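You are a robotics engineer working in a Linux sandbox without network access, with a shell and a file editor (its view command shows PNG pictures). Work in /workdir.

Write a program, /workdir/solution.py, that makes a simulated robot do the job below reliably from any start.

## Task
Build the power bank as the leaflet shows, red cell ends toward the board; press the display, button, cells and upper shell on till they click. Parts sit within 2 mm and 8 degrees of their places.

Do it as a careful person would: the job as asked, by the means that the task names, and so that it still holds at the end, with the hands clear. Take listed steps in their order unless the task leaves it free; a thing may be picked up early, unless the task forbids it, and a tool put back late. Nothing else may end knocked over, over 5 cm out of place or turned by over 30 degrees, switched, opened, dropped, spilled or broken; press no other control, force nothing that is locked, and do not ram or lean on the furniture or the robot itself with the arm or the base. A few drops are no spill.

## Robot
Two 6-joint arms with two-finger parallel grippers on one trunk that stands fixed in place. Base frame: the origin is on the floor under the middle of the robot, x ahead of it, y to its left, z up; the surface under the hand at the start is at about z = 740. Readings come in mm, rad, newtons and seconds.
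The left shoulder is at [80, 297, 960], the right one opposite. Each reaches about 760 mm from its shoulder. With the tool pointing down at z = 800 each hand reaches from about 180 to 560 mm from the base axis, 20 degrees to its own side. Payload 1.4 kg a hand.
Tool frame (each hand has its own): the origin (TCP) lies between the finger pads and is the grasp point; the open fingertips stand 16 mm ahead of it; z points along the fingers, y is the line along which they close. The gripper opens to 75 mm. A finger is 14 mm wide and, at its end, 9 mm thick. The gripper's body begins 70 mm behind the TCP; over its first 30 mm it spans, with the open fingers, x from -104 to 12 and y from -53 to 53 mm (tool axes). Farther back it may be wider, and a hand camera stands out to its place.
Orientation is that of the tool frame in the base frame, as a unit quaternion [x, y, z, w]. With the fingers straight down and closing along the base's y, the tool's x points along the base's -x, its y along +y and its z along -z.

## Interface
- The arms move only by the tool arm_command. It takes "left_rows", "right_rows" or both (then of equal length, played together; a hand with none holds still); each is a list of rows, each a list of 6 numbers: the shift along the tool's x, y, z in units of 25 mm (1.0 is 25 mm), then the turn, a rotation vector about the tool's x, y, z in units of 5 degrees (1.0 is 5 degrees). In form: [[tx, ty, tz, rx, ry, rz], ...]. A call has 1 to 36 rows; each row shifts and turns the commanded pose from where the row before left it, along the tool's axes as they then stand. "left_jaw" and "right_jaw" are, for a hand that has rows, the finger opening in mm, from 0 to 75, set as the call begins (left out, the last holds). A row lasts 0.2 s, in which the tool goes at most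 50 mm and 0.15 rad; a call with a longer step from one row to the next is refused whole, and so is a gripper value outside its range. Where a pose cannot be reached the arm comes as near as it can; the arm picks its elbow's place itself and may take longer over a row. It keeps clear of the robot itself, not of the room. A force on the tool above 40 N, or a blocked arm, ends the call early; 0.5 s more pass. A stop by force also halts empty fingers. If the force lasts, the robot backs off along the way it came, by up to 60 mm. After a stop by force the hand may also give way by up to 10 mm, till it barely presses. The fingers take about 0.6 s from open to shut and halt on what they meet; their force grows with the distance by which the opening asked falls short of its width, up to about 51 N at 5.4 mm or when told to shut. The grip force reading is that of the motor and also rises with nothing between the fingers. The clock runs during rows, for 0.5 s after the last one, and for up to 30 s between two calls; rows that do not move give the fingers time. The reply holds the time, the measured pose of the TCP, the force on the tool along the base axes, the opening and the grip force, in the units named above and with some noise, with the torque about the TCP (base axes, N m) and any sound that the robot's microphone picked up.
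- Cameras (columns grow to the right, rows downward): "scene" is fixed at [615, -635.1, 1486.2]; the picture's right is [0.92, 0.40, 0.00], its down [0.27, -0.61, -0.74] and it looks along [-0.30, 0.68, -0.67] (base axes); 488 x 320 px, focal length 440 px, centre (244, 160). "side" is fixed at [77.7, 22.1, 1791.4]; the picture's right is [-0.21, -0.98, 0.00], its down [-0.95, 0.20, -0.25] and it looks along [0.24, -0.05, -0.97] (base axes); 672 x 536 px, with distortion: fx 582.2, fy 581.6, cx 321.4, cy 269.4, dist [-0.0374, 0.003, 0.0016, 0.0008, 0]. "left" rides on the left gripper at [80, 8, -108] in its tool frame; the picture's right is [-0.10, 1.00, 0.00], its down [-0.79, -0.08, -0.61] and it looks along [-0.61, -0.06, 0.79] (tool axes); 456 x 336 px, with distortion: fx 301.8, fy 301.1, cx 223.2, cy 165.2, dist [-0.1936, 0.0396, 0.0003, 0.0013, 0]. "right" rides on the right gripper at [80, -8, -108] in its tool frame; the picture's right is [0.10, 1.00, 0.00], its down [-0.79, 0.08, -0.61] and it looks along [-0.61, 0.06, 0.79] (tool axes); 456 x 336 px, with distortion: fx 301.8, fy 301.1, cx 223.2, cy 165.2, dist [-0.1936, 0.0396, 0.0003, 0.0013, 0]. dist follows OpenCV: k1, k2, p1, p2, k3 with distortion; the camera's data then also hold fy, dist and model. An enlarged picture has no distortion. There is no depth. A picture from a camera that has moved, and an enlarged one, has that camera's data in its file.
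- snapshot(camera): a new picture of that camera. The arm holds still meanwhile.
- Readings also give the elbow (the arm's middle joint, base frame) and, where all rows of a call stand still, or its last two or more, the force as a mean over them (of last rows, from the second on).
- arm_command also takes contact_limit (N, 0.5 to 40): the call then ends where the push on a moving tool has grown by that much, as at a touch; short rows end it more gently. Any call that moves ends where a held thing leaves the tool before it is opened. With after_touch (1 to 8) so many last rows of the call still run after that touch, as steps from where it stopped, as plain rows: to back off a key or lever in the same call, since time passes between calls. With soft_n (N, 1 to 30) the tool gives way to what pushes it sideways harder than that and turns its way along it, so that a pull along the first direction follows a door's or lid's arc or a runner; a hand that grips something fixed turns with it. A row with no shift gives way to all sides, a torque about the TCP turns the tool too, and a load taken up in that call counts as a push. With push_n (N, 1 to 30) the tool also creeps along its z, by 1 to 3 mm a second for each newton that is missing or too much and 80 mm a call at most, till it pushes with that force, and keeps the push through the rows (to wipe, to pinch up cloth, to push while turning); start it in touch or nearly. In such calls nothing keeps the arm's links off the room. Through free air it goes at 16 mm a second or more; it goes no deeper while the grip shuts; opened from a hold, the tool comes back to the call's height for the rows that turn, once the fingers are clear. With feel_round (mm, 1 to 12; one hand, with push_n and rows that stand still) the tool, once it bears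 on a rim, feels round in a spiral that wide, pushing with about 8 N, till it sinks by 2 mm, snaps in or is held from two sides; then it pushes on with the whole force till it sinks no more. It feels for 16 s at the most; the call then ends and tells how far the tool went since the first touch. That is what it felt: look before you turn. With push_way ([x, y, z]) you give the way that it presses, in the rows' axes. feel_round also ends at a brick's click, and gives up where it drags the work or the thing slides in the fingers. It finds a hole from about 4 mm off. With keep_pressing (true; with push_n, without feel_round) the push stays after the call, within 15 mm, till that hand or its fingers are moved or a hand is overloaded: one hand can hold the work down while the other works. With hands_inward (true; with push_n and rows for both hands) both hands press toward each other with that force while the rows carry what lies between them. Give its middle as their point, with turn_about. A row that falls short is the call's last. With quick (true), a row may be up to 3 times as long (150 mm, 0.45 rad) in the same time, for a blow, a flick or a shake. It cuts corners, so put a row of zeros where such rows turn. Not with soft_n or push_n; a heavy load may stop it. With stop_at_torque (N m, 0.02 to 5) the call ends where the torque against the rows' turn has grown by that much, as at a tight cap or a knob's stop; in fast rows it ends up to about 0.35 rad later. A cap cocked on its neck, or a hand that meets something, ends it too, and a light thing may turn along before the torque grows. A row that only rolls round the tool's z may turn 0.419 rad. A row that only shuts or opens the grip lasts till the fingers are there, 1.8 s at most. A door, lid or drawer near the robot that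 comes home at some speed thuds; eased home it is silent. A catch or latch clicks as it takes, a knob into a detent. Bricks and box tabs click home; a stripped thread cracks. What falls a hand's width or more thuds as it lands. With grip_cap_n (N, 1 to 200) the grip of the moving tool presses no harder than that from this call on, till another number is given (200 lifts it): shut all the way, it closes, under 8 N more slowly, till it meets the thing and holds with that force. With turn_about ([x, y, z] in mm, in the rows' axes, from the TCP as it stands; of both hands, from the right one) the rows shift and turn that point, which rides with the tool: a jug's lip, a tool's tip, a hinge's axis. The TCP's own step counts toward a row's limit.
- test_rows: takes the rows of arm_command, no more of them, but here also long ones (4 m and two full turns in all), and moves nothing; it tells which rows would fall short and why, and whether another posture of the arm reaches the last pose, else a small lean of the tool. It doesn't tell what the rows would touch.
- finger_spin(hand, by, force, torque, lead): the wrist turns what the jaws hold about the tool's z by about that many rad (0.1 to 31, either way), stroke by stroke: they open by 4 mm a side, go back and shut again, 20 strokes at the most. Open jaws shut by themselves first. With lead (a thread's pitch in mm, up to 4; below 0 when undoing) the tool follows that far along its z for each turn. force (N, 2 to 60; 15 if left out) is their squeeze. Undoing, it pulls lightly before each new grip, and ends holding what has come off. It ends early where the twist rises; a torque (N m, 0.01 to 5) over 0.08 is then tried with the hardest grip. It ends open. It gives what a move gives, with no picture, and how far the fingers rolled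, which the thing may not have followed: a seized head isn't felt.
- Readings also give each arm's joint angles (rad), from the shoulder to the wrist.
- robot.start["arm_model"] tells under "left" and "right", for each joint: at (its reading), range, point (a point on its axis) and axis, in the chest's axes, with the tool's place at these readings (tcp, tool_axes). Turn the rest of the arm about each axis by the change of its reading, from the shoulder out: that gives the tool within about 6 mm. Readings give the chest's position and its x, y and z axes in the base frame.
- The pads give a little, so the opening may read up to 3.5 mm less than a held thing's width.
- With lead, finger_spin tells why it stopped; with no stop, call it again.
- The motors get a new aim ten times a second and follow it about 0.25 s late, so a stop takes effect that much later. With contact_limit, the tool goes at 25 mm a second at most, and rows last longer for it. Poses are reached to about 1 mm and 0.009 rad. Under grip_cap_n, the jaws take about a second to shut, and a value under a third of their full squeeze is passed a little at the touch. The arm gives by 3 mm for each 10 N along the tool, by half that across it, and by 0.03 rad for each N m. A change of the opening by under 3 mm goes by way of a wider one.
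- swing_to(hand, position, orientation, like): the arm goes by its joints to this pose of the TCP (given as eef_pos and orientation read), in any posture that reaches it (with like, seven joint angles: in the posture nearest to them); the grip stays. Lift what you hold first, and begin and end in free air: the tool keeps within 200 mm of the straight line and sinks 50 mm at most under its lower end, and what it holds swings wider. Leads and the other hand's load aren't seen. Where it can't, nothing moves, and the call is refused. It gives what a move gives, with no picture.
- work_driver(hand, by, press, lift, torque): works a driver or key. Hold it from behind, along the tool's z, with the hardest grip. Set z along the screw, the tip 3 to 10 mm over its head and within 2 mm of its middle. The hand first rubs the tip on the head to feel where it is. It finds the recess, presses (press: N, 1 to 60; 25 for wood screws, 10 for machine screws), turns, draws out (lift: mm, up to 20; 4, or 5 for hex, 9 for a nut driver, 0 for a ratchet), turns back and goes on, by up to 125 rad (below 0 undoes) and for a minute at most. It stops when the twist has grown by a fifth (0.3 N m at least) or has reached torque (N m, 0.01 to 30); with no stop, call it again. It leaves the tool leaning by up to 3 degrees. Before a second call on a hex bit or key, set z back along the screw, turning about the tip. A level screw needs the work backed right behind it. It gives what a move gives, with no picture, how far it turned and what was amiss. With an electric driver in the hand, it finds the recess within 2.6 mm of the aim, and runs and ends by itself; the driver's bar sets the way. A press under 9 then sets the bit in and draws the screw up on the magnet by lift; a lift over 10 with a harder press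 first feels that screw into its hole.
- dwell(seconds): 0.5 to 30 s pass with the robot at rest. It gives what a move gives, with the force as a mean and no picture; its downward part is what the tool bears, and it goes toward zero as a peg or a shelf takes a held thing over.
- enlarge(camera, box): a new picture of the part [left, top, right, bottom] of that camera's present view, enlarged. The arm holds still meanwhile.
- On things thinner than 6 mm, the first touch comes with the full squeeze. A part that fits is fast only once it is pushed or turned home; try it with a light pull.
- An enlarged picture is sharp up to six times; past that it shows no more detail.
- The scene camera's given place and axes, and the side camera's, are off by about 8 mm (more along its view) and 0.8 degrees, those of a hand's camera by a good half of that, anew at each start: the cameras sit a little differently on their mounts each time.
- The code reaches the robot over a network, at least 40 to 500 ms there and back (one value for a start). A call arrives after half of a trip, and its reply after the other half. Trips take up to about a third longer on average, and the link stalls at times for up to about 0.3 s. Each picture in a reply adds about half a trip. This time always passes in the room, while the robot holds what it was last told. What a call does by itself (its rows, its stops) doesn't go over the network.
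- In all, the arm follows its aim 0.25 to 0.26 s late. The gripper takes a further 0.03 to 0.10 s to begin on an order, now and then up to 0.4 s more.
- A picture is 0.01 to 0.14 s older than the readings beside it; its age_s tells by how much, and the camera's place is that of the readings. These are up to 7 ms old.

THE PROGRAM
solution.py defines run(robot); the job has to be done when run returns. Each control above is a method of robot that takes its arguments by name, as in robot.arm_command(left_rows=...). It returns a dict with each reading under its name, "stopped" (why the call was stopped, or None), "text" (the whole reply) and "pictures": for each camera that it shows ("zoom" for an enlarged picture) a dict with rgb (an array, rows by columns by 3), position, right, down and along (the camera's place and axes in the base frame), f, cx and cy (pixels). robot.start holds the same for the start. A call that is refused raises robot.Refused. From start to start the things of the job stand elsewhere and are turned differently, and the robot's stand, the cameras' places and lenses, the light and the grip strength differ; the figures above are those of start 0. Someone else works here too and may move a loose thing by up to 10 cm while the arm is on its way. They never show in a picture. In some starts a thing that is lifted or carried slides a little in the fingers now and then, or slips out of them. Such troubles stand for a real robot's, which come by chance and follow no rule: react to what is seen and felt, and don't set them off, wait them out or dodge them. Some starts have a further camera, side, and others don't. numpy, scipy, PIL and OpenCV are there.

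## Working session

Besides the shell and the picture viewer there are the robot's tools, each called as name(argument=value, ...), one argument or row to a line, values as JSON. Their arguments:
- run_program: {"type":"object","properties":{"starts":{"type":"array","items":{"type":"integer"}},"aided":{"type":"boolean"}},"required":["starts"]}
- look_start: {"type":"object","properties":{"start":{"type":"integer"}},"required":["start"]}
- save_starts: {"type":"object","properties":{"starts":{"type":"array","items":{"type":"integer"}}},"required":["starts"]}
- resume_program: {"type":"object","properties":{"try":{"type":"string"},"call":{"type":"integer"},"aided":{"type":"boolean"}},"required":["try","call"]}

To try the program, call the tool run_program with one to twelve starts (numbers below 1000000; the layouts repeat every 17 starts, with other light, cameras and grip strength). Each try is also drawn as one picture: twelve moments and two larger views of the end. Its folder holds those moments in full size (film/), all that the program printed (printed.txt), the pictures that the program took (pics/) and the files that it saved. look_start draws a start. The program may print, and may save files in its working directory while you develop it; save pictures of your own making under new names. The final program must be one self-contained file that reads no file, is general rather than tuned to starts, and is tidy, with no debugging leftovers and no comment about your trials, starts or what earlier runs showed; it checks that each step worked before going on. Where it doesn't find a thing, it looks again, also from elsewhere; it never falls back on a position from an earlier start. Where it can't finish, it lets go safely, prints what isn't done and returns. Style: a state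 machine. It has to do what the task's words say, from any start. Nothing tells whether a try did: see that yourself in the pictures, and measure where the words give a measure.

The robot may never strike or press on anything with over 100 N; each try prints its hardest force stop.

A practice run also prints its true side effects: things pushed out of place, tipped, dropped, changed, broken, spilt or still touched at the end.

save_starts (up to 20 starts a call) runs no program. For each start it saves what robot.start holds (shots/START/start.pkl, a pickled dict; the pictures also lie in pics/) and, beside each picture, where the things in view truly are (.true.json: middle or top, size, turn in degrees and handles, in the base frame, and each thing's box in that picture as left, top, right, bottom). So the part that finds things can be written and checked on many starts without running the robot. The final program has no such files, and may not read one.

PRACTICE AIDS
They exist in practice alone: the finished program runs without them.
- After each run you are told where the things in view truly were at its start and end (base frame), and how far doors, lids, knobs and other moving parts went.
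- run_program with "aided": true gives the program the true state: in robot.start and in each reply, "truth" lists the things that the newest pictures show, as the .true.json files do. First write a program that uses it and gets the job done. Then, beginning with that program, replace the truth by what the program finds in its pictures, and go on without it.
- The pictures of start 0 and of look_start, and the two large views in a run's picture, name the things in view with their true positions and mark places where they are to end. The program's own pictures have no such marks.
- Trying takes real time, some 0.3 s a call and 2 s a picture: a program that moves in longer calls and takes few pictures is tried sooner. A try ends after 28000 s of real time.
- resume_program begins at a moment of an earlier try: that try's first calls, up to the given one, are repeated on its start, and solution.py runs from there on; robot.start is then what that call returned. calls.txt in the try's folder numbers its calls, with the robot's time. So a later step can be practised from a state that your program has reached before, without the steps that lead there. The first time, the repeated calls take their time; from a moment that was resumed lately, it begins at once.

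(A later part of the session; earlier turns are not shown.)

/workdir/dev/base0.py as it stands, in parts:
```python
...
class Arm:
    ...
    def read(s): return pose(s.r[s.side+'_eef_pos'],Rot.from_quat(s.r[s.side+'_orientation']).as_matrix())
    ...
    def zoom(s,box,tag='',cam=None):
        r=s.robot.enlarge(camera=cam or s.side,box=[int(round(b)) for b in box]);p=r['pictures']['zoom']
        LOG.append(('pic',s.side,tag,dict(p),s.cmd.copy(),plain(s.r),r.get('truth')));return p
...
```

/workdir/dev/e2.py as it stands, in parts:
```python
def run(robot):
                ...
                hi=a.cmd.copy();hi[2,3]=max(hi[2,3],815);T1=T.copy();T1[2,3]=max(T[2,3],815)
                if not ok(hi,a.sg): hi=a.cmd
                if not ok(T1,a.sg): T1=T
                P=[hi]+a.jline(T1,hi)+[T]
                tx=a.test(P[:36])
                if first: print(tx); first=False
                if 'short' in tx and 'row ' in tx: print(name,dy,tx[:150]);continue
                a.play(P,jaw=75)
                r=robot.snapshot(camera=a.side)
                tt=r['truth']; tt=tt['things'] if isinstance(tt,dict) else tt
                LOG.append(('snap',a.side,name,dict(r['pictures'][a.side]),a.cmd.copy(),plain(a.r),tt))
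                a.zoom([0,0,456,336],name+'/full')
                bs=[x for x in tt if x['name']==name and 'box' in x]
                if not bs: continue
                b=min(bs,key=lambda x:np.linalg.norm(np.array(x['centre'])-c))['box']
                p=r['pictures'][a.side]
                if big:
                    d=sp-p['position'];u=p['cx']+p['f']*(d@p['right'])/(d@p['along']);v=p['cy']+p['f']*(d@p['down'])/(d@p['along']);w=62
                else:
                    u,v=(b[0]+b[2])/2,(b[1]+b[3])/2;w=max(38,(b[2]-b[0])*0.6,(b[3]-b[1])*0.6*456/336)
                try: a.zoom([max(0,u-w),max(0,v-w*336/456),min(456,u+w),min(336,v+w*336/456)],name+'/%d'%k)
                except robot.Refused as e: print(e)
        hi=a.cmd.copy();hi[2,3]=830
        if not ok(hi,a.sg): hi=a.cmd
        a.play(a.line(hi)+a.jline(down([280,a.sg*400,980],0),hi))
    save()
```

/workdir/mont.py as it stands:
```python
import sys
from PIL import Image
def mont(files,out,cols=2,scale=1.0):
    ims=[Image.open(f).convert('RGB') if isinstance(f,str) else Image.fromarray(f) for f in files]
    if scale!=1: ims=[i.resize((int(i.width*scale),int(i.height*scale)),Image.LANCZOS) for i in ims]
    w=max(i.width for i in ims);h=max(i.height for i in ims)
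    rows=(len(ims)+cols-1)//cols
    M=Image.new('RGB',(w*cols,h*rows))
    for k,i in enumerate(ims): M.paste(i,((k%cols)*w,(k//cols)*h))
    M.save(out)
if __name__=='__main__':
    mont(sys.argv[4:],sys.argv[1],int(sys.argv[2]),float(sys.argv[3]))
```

View /workdir/tmp/a.png

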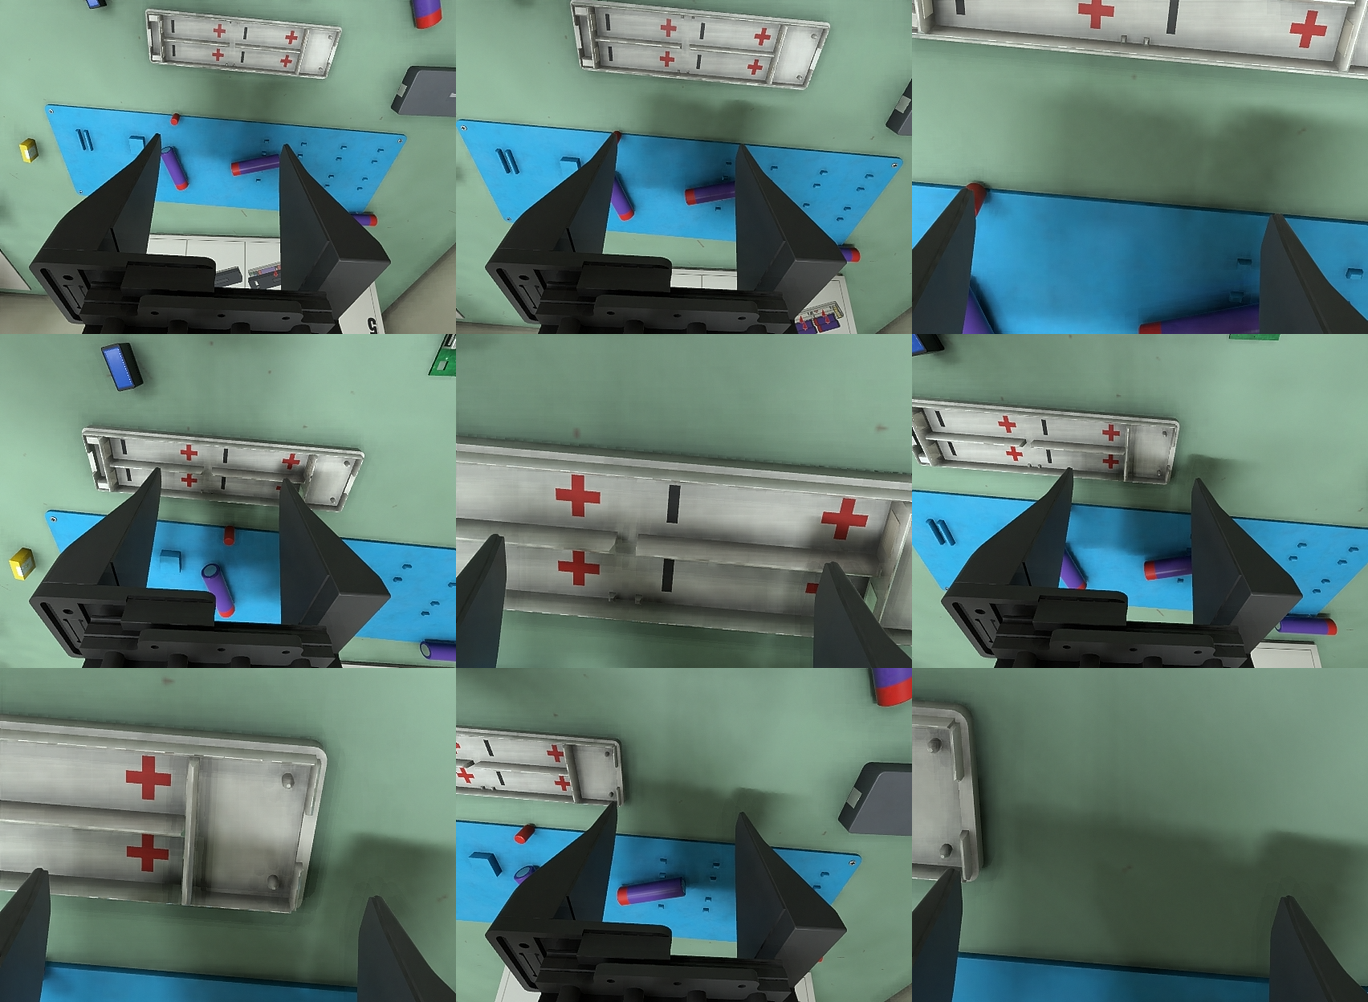

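View /workdir/tmp/b.png

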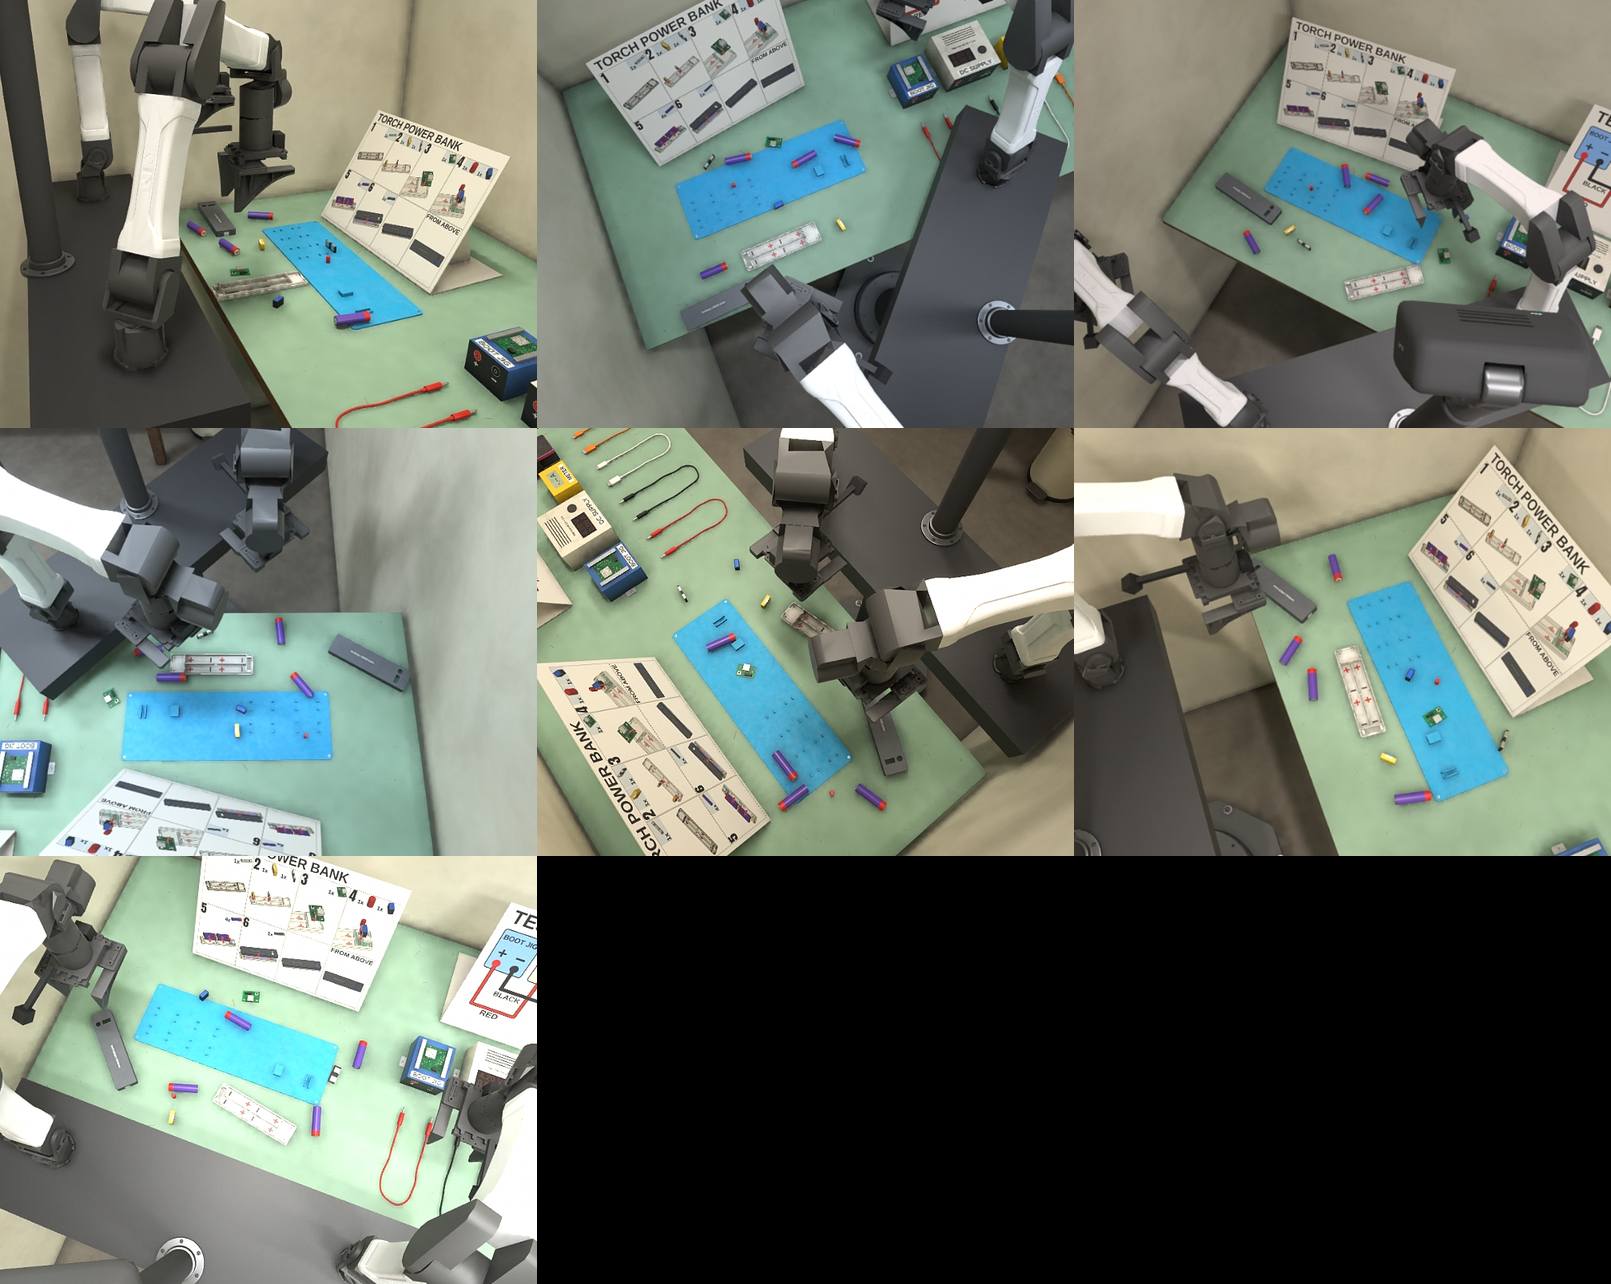

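View /workdir/tmp/c.png

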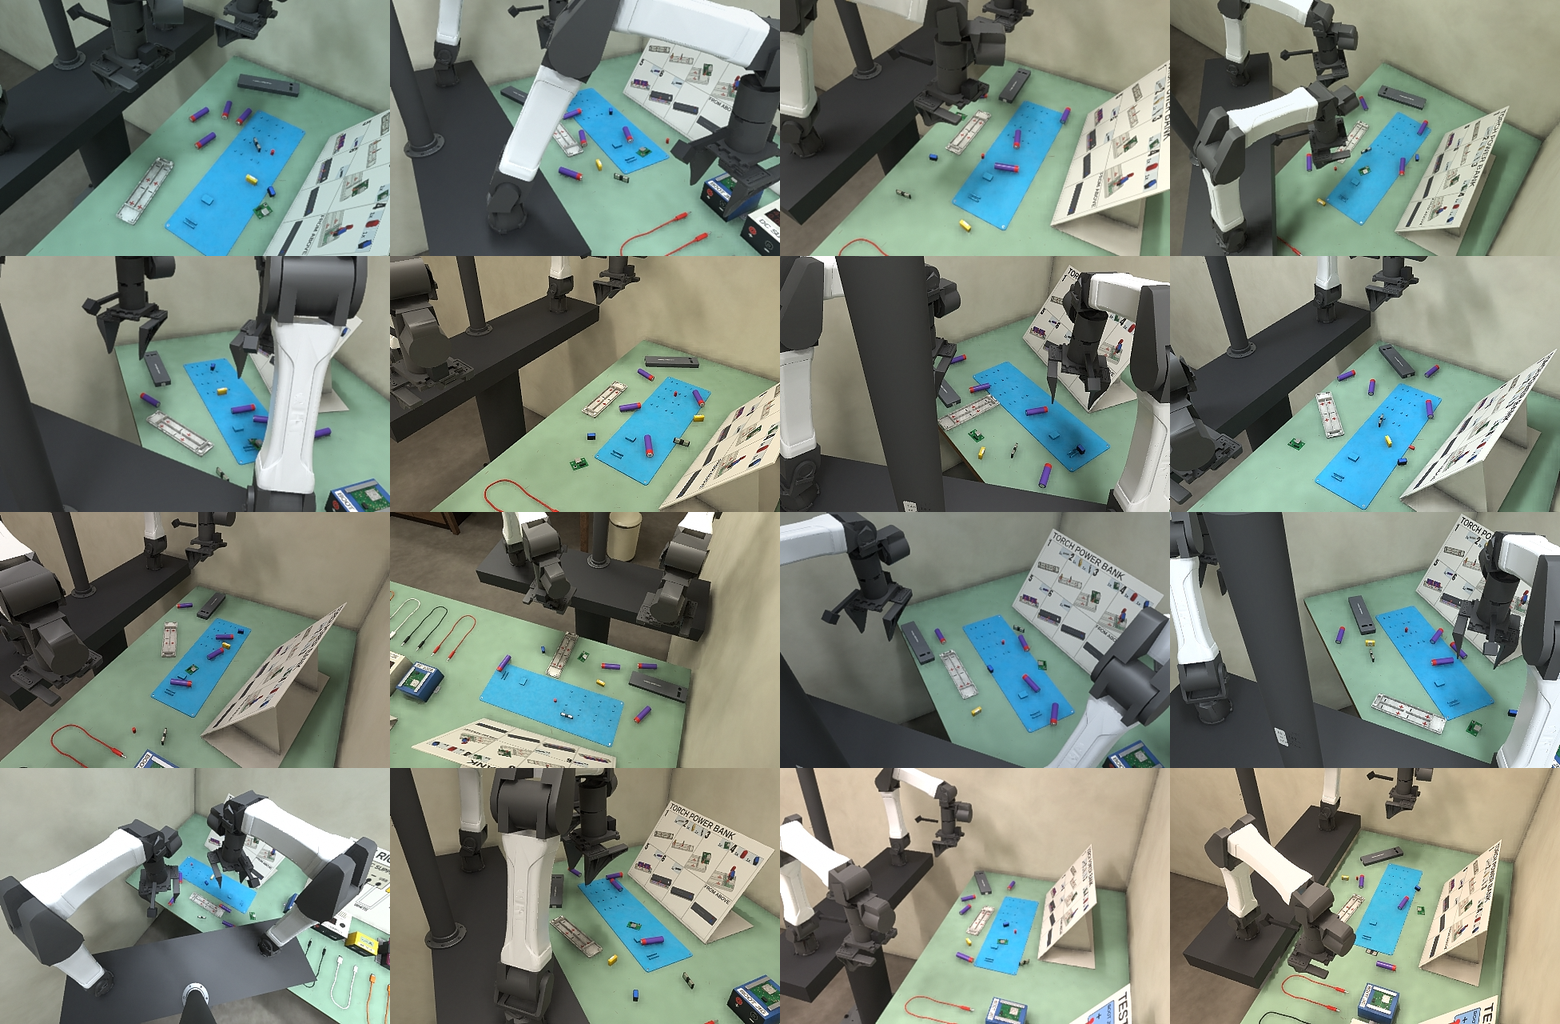

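View /workdir/tmp/d.png

```text
The path /workdir/tmp/d.png does not exist. Please provide a valid path.
```

```bash
cd /workdir; rm tmp/*; python3 - <<'E'
import pickle,cv2,numpy as np
L=pickle.load(open('runs/006_start14/log.pkl','rb'))
e=[e for e in L if e[0]=='snap'][3]
print(e[6][:3]); print([k for k in L[0][3]])
print(len([e for e in L if e[0]=='pic']))
E
```

```text
[{'name': 'white lower shell', 'centre': [277.0, 0.0, 747.0], 'size': [188.0, 49.0, 15.0], 'yaw': -75.0, 'tilt': 0, 'foot_top_z': [740.0, 755.0]}, {'name': 'black contact bar', 'centre': [465.0, -266.0, 748.0], 'size': [5.0, 41.0, 16.0], 'yaw': 173.0, 'tilt': 0, 'foot_top_z': [740.0, 756.0]}, {'name': 'yellow torch module', 'centre': [327.0, -134.0, 748.0], 'size': [9.0, 28.0, 17.0], 'yaw': -68.0, 'tilt': 0, 'foot_top_z': [740.0, 757.0]}]
['stopped', 'text', 'time_s', 'left_eef_pos', 'left_orientation', 'left_force', 'left_torque', 'left_width', 'left_grasp_force', 'left_joint angles', 'left_elbow', 'right_eef_pos', 'right_orientation', 'right_force', 'right_torque', 'right_width', 'right_grasp_force', 'right_joint angles', 'right_elbow', "left joints allow a turn about the tool's z of", 'chest position', 'chest axes', 'truth']
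54
```

```bash
cd /workdir; python3 - <<'E'
s=open('dev/e2.py').read()
a=s.index("                r=robot.snapshot(camera=a.side)")
b=s.index("                try: a.zoom")
s=s[:a]+"""                p=a.zoom([0,0,456,336],name+'/full')
                d=sp-p['position'];x=(d@p['right'])/(d@p['along']);y=(d@p['down'])/(d@p['along']);kk=1-0.1936*(x*x+y*y)
                u=223+302*x*kk;v=165+302*y*kk;w=66 if big or 'cell' in name else 56
"""+s[b:]
open('dev/e2.py','w').write(s)
E
cat dev/base0.py dev/e2.py > solution.py
```

```text
(no output)
```

run_program(
  starts=[14],
  aided=true,
)

```text
start 14: the program ran to its end; ended at 244 s after 230 calls; force stops 0; side effects: none; picture: runs/007_start14/film.png
truly, at the start (base frame, mm): white lower shell middle [277.0, 0.0, 747.0], turned -75.0 degrees; black contact bar middle [465.0, -266.0, 748.0], turned 173.0 degrees; yellow torch module middle [327.0, -134.0, 748.0], turned -68.0 degrees; green charger board middle [457.0, -31.0, 747.0], turned -139.0 degrees; blue charge display middle [324.0, -251.0, 747.0], turned 149.0 degrees; red button cap middle [470.0, 275.0, 748.0], turned -52.0 degrees; purple cell middle [510.0, 177.0, 752.0], turned 91.0 degrees; purple cell middle [462.0, -115.0, 752.0], turned 168.0 degrees; purple cell middle [534.0, 236.0, 752.0], turned -2.0 degrees; purple cell middle [414.0, 328.0, 749.0], turned 106.0 degrees; grey upper shell middle [306.0, 238.0, 748.0], turned 67.0 degrees; red banana plug middle [430.0, -378.0, 745.0], turned -90.0 degrees; red test lead middle [320.0, -410.0, 743.0]; leaflet middle [691.0, 32.0, 873.0], turned -90.0 degrees
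truly, at the end (base frame, mm): white lower shell middle [277.0, 0.0, 747.0], turned -75.0 degrees; black contact bar middle [465.0, -266.0, 748.0], turned 173.0 degrees; yellow torch module middle [327.0, -134.0, 748.0], turned -68.0 degrees; green charger board middle [457.0, -31.0, 747.0], turned -139.0 degrees; blue charge display middle [324.0, -251.0, 747.0], turned 149.0 degrees; red button cap middle [470.0, 275.0, 748.0], turned -52.0 degrees; purple cell middle [510.0, 177.0, 752.0], turned 91.0 degrees; purple cell middle [462.0, -115.0, 752.0], turned 168.0 degrees; purple cell middle [534.0, 236.0, 752.0], turned -2.0 degrees; purple cell middle [414.0, 328.0, 749.0], turned 106.0 degrees; grey upper shell middle [306.0, 238.0, 748.0], turned 67.0 degrees; red test lead middle [320.0, -410.0, 743.0]; red banana plug middle [430.0, -378.0, 745.0], turned -90.0 degrees; red banana plug middle [430.0, -442.0, 745.0], turned -90.0 degrees; black banana plug middle [430.0, -508.0, 745.0], turned -90.0 degrees
white lower shell 0 no ik
every row is in reach
white lower shell -50 right hand would fall short: row 9 (row 9: the arm would meet the robot's body; short by 6.0 mm and 0.0 rad; no clear posture reaches the last pose fr
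white lower shell -50 right hand would fall short: row 9 (row 9: the arm would meet the robot's body; short by 6.0 mm and 0.0 rad; no clear posture reaches the last pose fr
white lower shell -50 right hand would fall short: row 9 (row 9: the arm would meet the robot's body; short by 6.0 mm and 0.0 rad; no clear posture reaches the last pose fr
black contact bar 0 no ik
green charger board 0 no ik
blue charge display 0 right hand would fall short: row 9 (row 9: the arm would meet the robot's body; short by 15.0 mm and 0.0 rad; no clear posture reaches the last pose f
red button cap 0 no ik
purple cell 0 no ik
```

```bash
cd /workdir; python3 - <<'E'
import pickle,cv2,numpy as np
from mont import mont
L=pickle.load(open('runs/007_start14/log.pkl','rb'))
from collections import defaultdict
G=defaultdict(list)
for i,e in enumerate(L):
    if e[0]=='pic' and not e[2].endswith('full'):
        im=e[3]['rgb'].copy();cv2.putText(im,str(i),(5,15),0,0.5,(255,255,0),1);G[e[2]].append(im)
print({k:len(v) for k,v in G.items()})
mont(G['white lower shell/0']+G['white lower shell/1'][:2],'tmp/a.png',3,1.1)
mont(G['white lower shell/1'][2:]+G['white lower shell/2'],'tmp/b.png',3,1.1)
mont(G['black contact bar/0'][:4]+G['yellow torch module/0'][:4]+G['blue charge display/0'][:4],'tmp/c.png',4,0.85)
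mont(G['green charger board/0'][:6],'tmp/d.png',3,1.1)
E
```

```text
{'white lower shell/0': 4, 'white lower shell/1': 5, 'white lower shell/2': 5, 'black contact bar/0': 5, 'yellow torch module/0': 6, 'green charger board/0': 5, 'blue charge display/0': 5, 'red button cap/0': 5, 'purple cell/0': 5, 'grey upper shell/0': 3, 'grey upper shell/1': 3, 'grey upper shell/2': 3}
```

View /workdir/tmp/a.png

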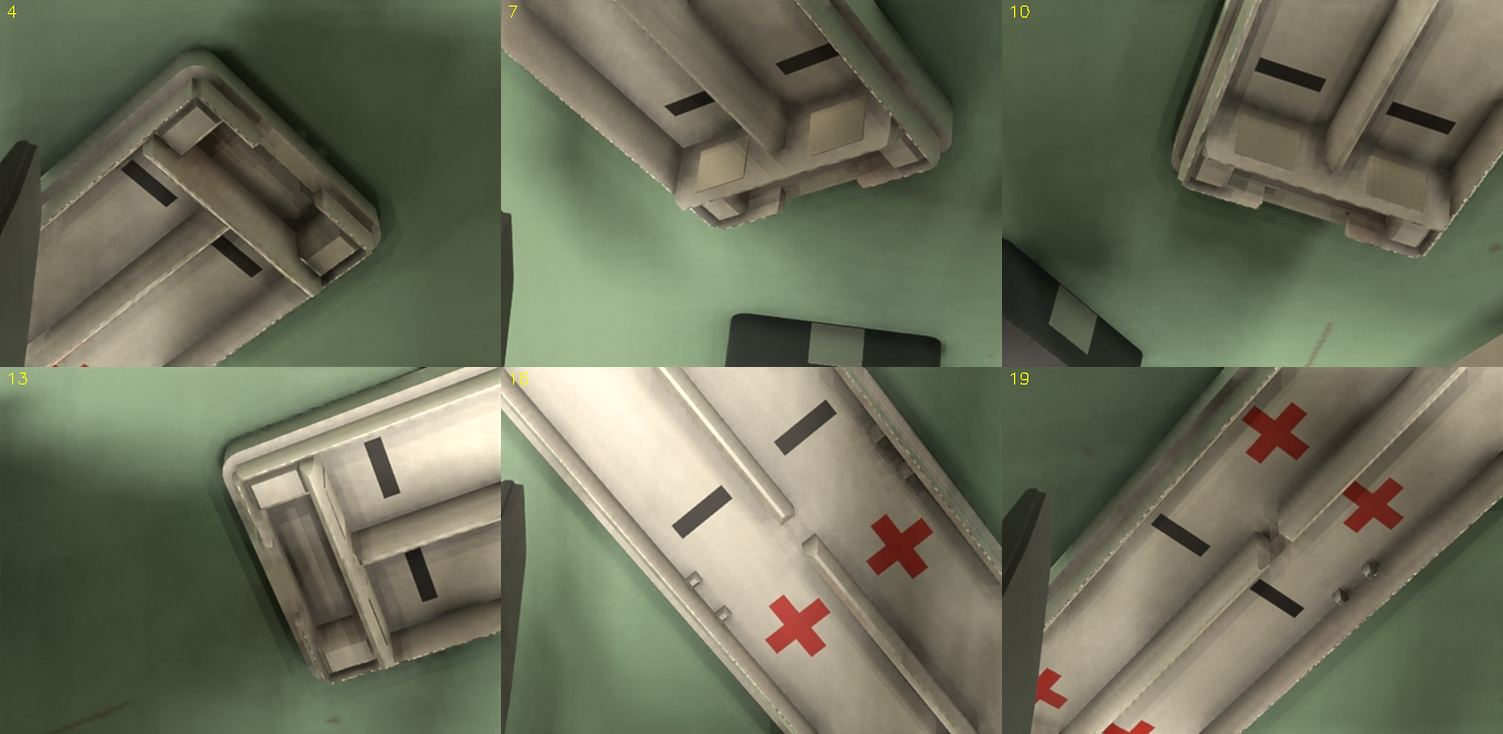

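View /workdir/tmp/b.png

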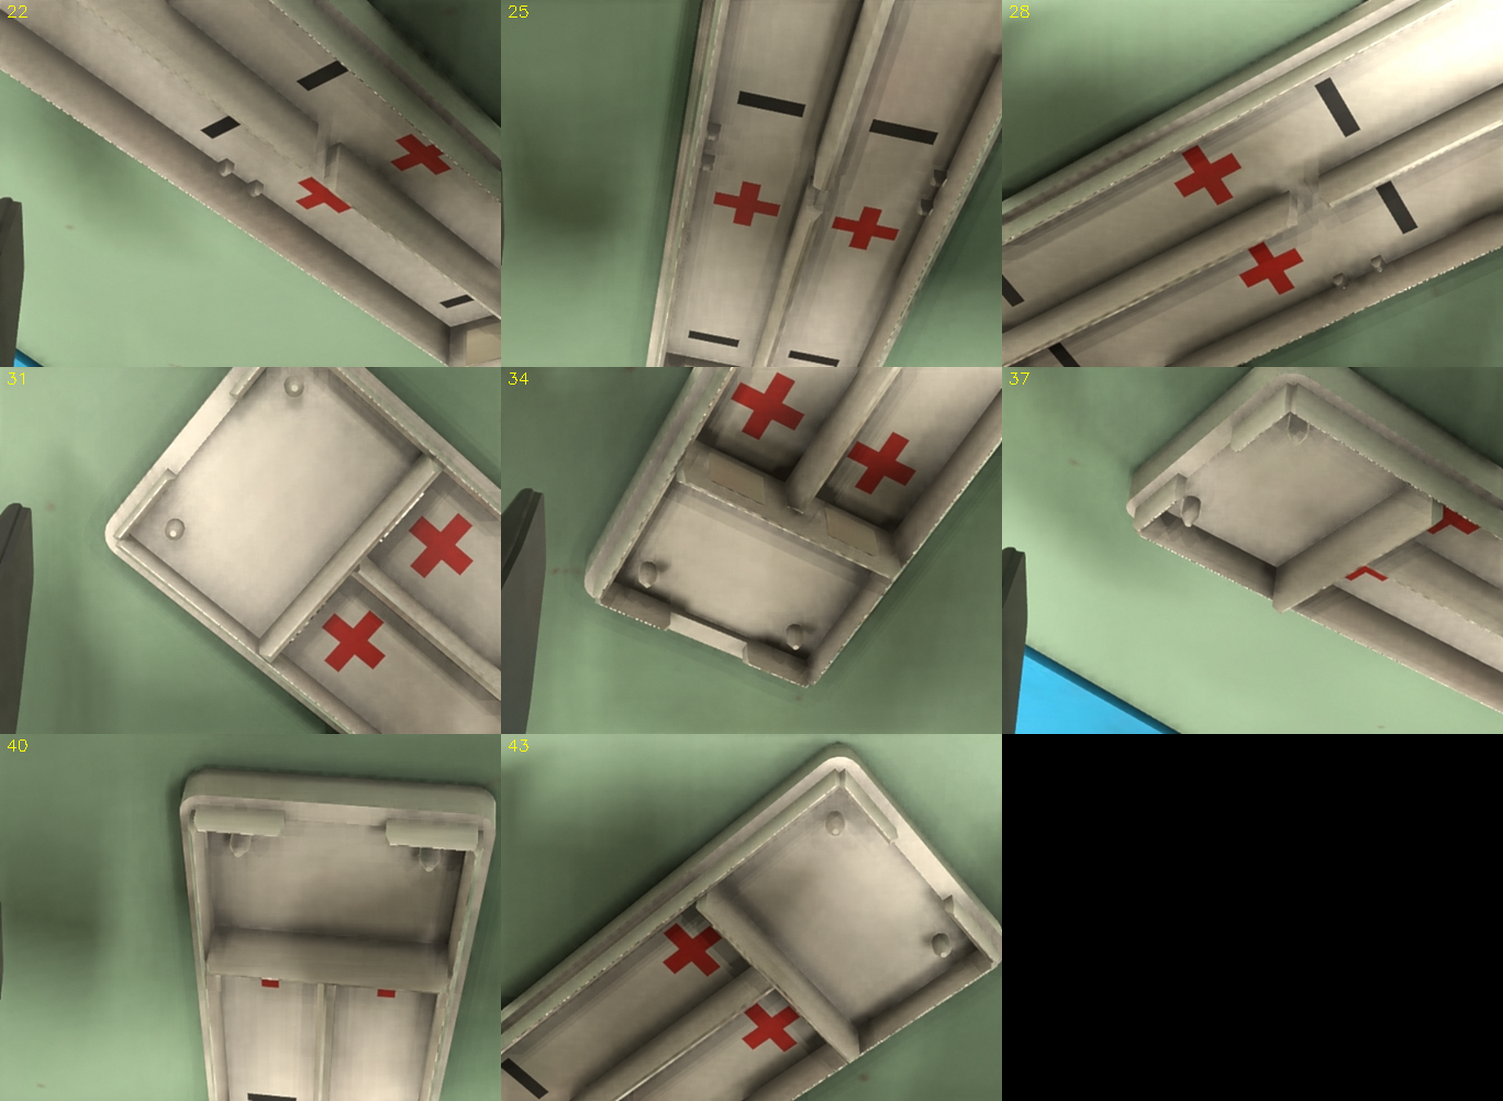

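View /workdir/tmp/c.png

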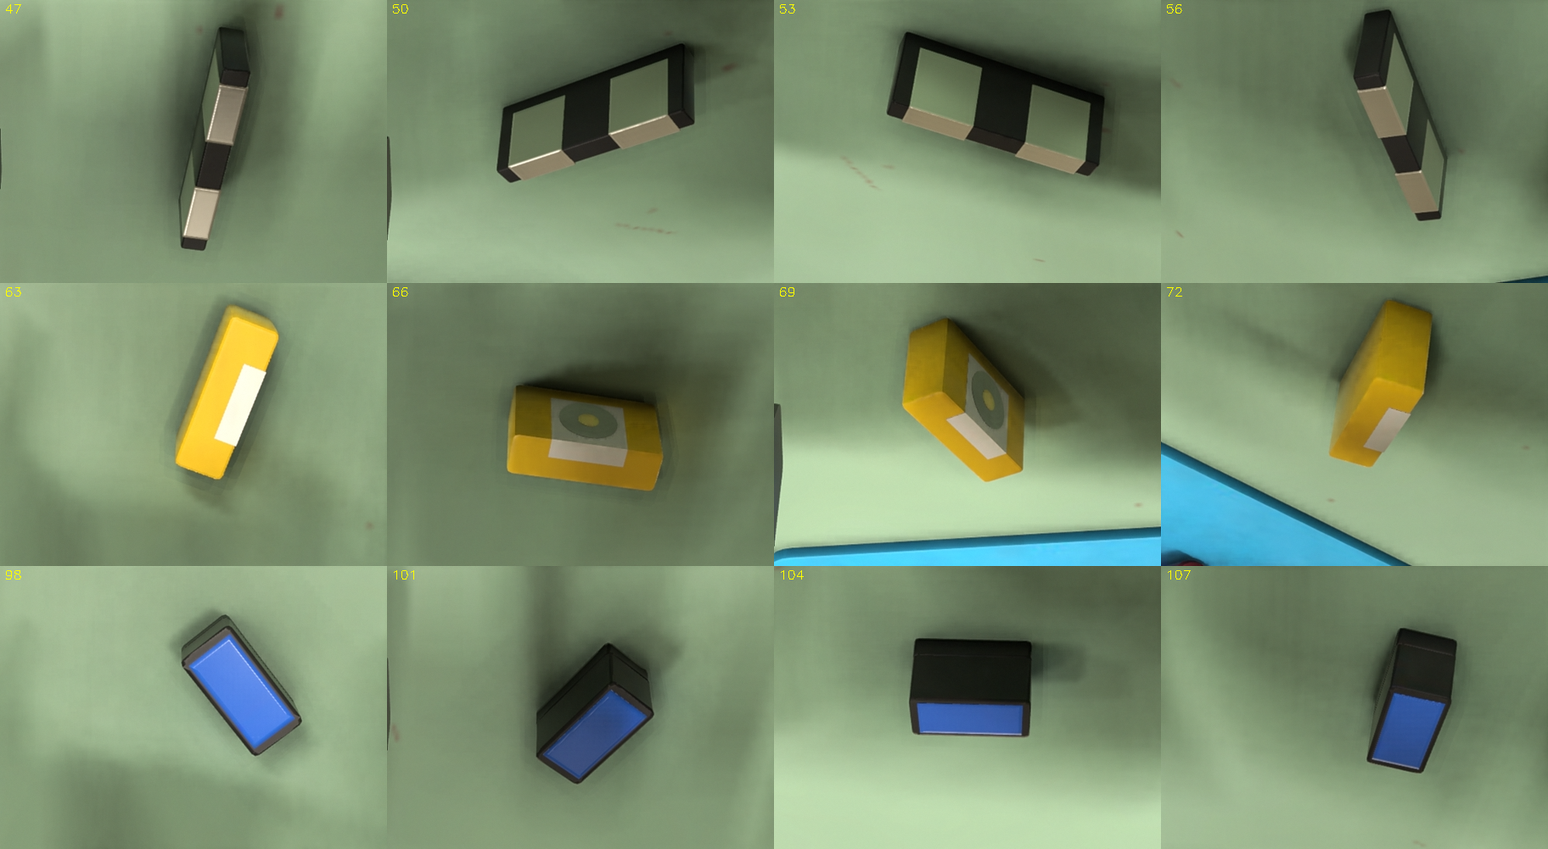

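View /workdir/tmp/d.png

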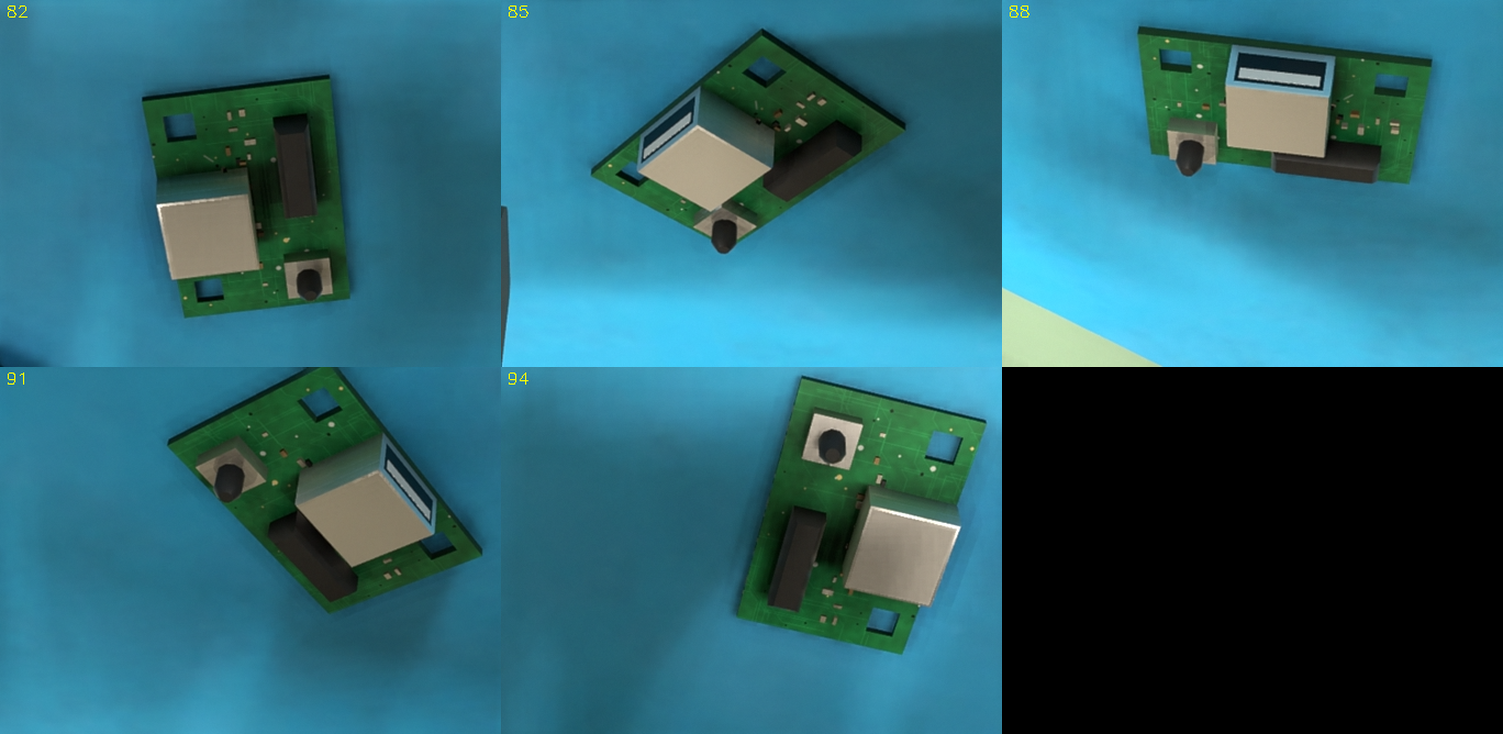

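```bash
cd /workdir; rm tmp/*; python3 - <<'E'
import pickle,cv2,numpy as np
from mont import mont
L=pickle.load(open('runs/007_start14/log.pkl','rb'))
from collections import defaultdict
G=defaultdict(list)
for i,e in enumerate(L):
    if e[0]=='pic':
        im=e[3]['rgb'].copy();cv2.putText(im,str(i),(5,15),0,0.5,(255,255,0),1);G[e[2]].append(im)
mont(G['red button cap/0'][:2]+G['purple cell/0'][:4]+G['grey upper shell/0']+G['grey upper shell/1'][:1]+G['grey upper shell/2']+G['grey upper shell/full'][::3],'tmp/a.png',4,0.85)
E
```

```text
(no output)
```

View /workdir/tmp/a.png

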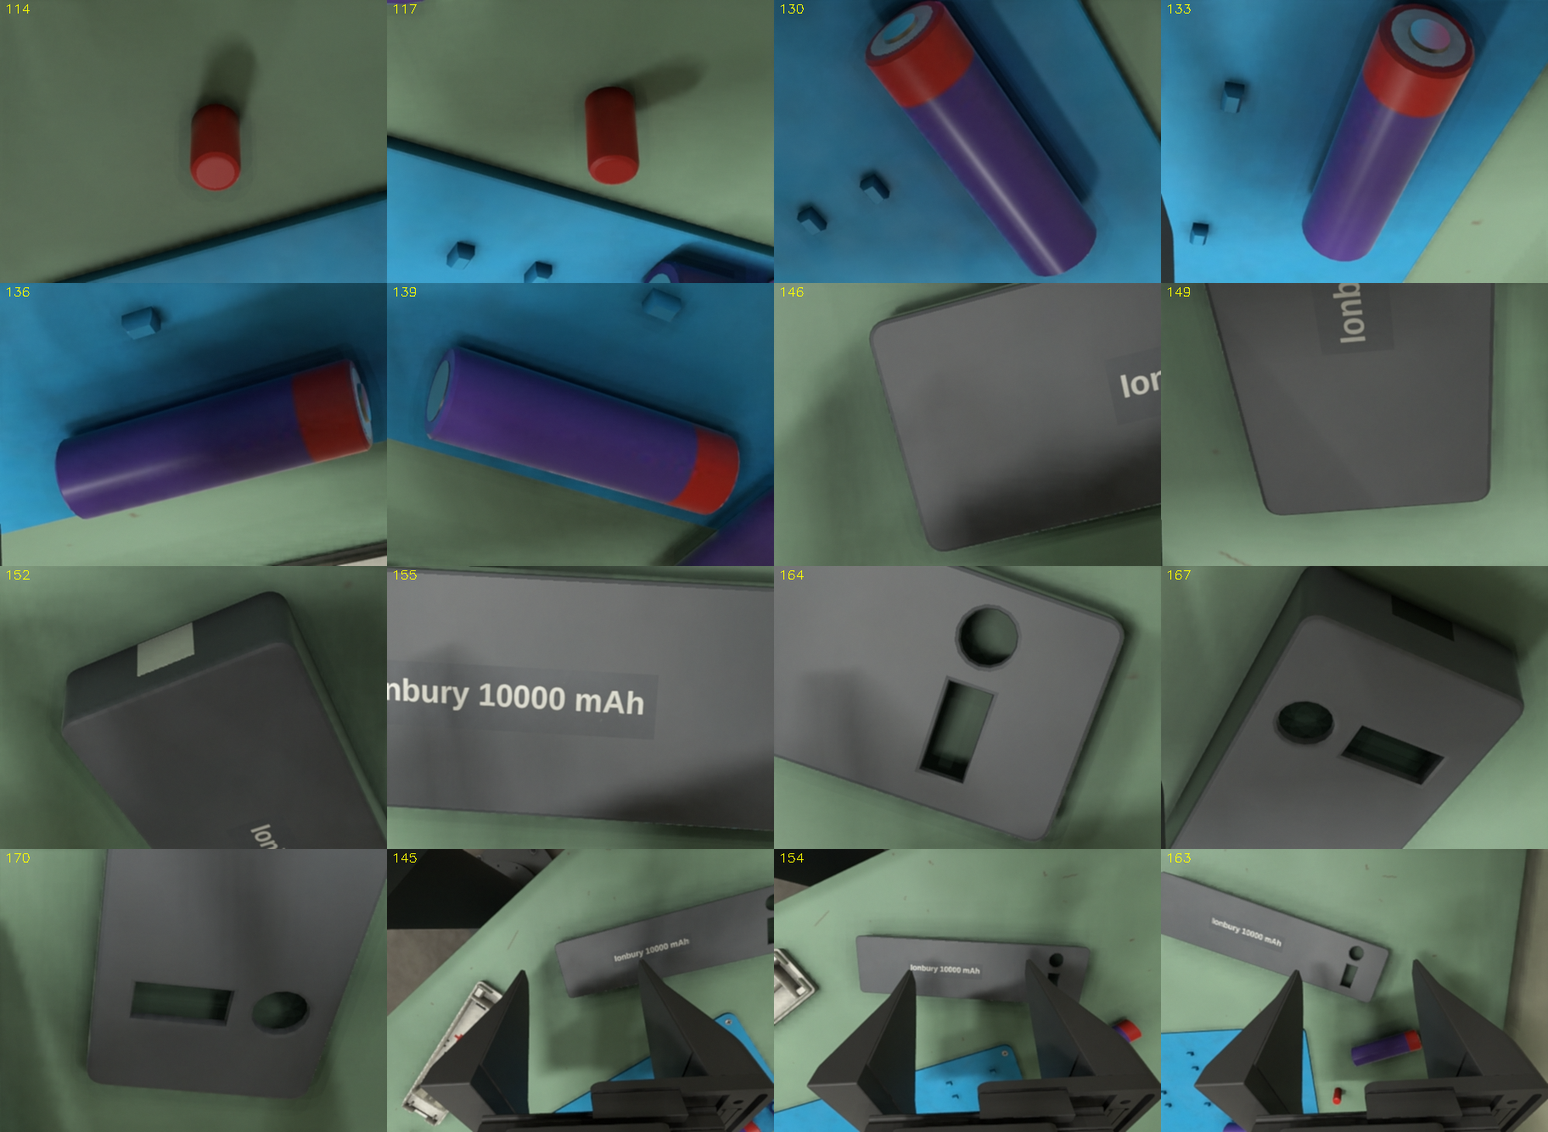

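```bash
cd /workdir
rm tmp/*; python3 - <<'E'
import pickle,cv2,numpy as np,glob
from mont import mont
ims=[]
for i in [1,3,6,8,9,11,13,15,16,21,1000,1002]:
    s=pickle.load(open(f'shots/{i}/start.pkl','rb'))
    ims.append(s['pictures']['left']['rgb'])
mont(ims,'tmp/a.png',4,0.7)
for d in sorted(glob.glob('shots/*'),key=lambda x:int(x[6:]))[:22]:
    s=pickle.load(open(d+'/start.pkl','rb'));o=[]
    for c in ('left','right','scene','side'):
        im=s['pictures'][c]['rgb'].reshape(-1,3).astype(float)+8
        a=np.log(im[:,0]/im[:,1]);b=np.log(im[:,2]/im[:,1])
        m=(a<-0.08)&(a>-0.45)&(b<-0.05)&(b>-0.5)&(im[:,1]>90)
        m2=(a<-0.5)&(b>0)&(im[:,1]>90)
        o.append('%5.2f %5.2f %3d /%5.2f %5.2f'%(np.median(a[m]),np.median(b[m]),np.percentile(im[m,1],80)-8,*( (np.median(a[m2]),np.median(b[m2])) if m2.sum()>50 else (0,0))))
    print(d[6:].ljust(3),' | '.join(o))
E
```

```text
0   -0.18 -0.14 191 /-0.88  0.23 | -0.15 -0.16 181 /-0.90  0.21 | -0.17 -0.15 219 /-0.89  0.22 | -0.15 -0.14 208 /-0.80  0.23
1   -0.21 -0.16 171 /-0.93  0.24 | -0.20 -0.15 193 /-0.96  0.24 | -0.29 -0.11 171 /-1.04  0.28 | -0.23 -0.15 163 /-0.93  0.25
2   -0.23 -0.12 166 /-0.95  0.28 | -0.23 -0.12 161 /-1.00  0.26 | -0.24 -0.11 192 /-1.01  0.28 | -0.18 -0.13 184 /-0.87  0.26
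3   -0.16 -0.16 169 /-0.87  0.25 | -0.21 -0.14 189 /-0.96  0.25 | -0.18 -0.17 200 /-0.91  0.23 | -0.17 -0.16 180 /-0.81  0.24
4   -0.18 -0.21 171 /-0.94  0.20 | -0.17 -0.20 149 /-0.93  0.20 | -0.21 -0.19 174 /-0.91  0.21 | -0.21 -0.18 167 /-0.89  0.22
5   -0.16 -0.15 191 /-0.92  0.25 | -0.18 -0.15 175 /-0.92  0.25 | -0.21 -0.13 185 /-0.99  0.27 | -0.19 -0.16 179 /-0.84  0.25
6   -0.15 -0.19 191 /-0.88  0.21 | -0.12 -0.22 161 /-0.90  0.19 | -0.15 -0.22 188 /-0.89  0.18 | -0.11 -0.22 153 /-0.81  0.19
7   -0.16 -0.16 188 /-0.92  0.24 | -0.19 -0.15 178 /-0.94  0.25 | -0.19 -0.16 172 /-0.96  0.25 | -0.18 -0.16 172 /-0.81  0.23
8   -0.20 -0.13 163 /-0.93  0.26 | -0.16 -0.15 204 /-0.94  0.25 | -0.22 -0.13 201 /-0.96  0.27 | -0.23 -0.11 180 /-0.95  0.29
9   -0.17 -0.15 172 /-0.89  0.26 | -0.17 -0.14 211 /-0.94  0.26 | -0.15 -0.16 155 /-0.89  0.24 | -0.16 -0.14 166 /-0.84  0.26
10  -0.14 -0.23 170 /-0.86  0.18 | -0.16 -0.19 191 /-0.90  0.21 | -0.15 -0.21 192 /-0.77  0.18 | -0.16 -0.22 196 /-0.92  0.19
11  -0.21 -0.12 188 /-0.97  0.28 | -0.21 -0.09 157 /-0.97  0.31 | -0.24 -0.10 158 /-0.99  0.30 | -0.22 -0.11 163 /-0.88  0.29
12  -0.19 -0.18 159 /-0.95  0.22 | -0.23 -0.12 169 /-0.99  0.28 | -0.23 -0.12 185 /-0.99  0.28 | -0.16 -0.15 162 /-0.87  0.25
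13  -0.21 -0.11 183 /-0.94  0.27 | -0.27 -0.08 190 /-0.95  0.29 | -0.22 -0.11 230 /-0.93  0.28 | -0.23 -0.09 218 /-0.81  0.26
14  -0.19 -0.21 132 /-0.90  0.22 | -0.14 -0.22 200 /-0.87  0.18 | -0.15 -0.21 181 /-0.91  0.20 | -0.13 -0.22 193 /-0.73  0.17
15  -0.17 -0.15 199 /-0.92  0.25 | -0.11 -0.18 216 /-0.88  0.21 | -0.13 -0.17 211 /-0.88  0.23 | -0.13 -0.21 194 /-0.84  0.18
16  -0.17 -0.17 182 /-0.86  0.21 | -0.15 -0.17 228 /-0.90  0.20 | -0.10 -0.22 203 /-0.83  0.16 | -0.17 -0.16 254 /-0.82  0.04
17  -0.18 -0.19 163 /-0.89  0.23 | -0.16 -0.17 175 /-0.94  0.23 | -0.16 -0.18 171 /-0.87  0.22 | -0.15 -0.18 168 /-0.81  0.21
18  -0.20 -0.15 189 /-0.94  0.24 | -0.20 -0.13 233 /-0.97  0.17 | -0.18 -0.16 184 /-0.91  0.24 | -0.19 -0.14 178 /-0.90  0.26
19  -0.16 -0.20 163 /-0.85  0.22 | -0.17 -0.16 176 /-0.95  0.24 | -0.16 -0.19 155 /-0.90  0.22 | -0.15 -0.18 156 /-0.82  0.22
21  -0.21 -0.16 140 /-0.98  0.24 | -0.15 -0.19 209 /-0.88  0.21 | -0.18 -0.19 175 /-0.91  0.22 | -0.20 -0.17 150 /-0.89  0.25
23  -0.20 -0.13 168 /-0.95  0.28 | -0.22 -0.11 188 /-1.01  0.29 | -0.18 -0.15 156 /-0.94  0.26 | -0.22 -0.13 144 /-0.93  0.27
```

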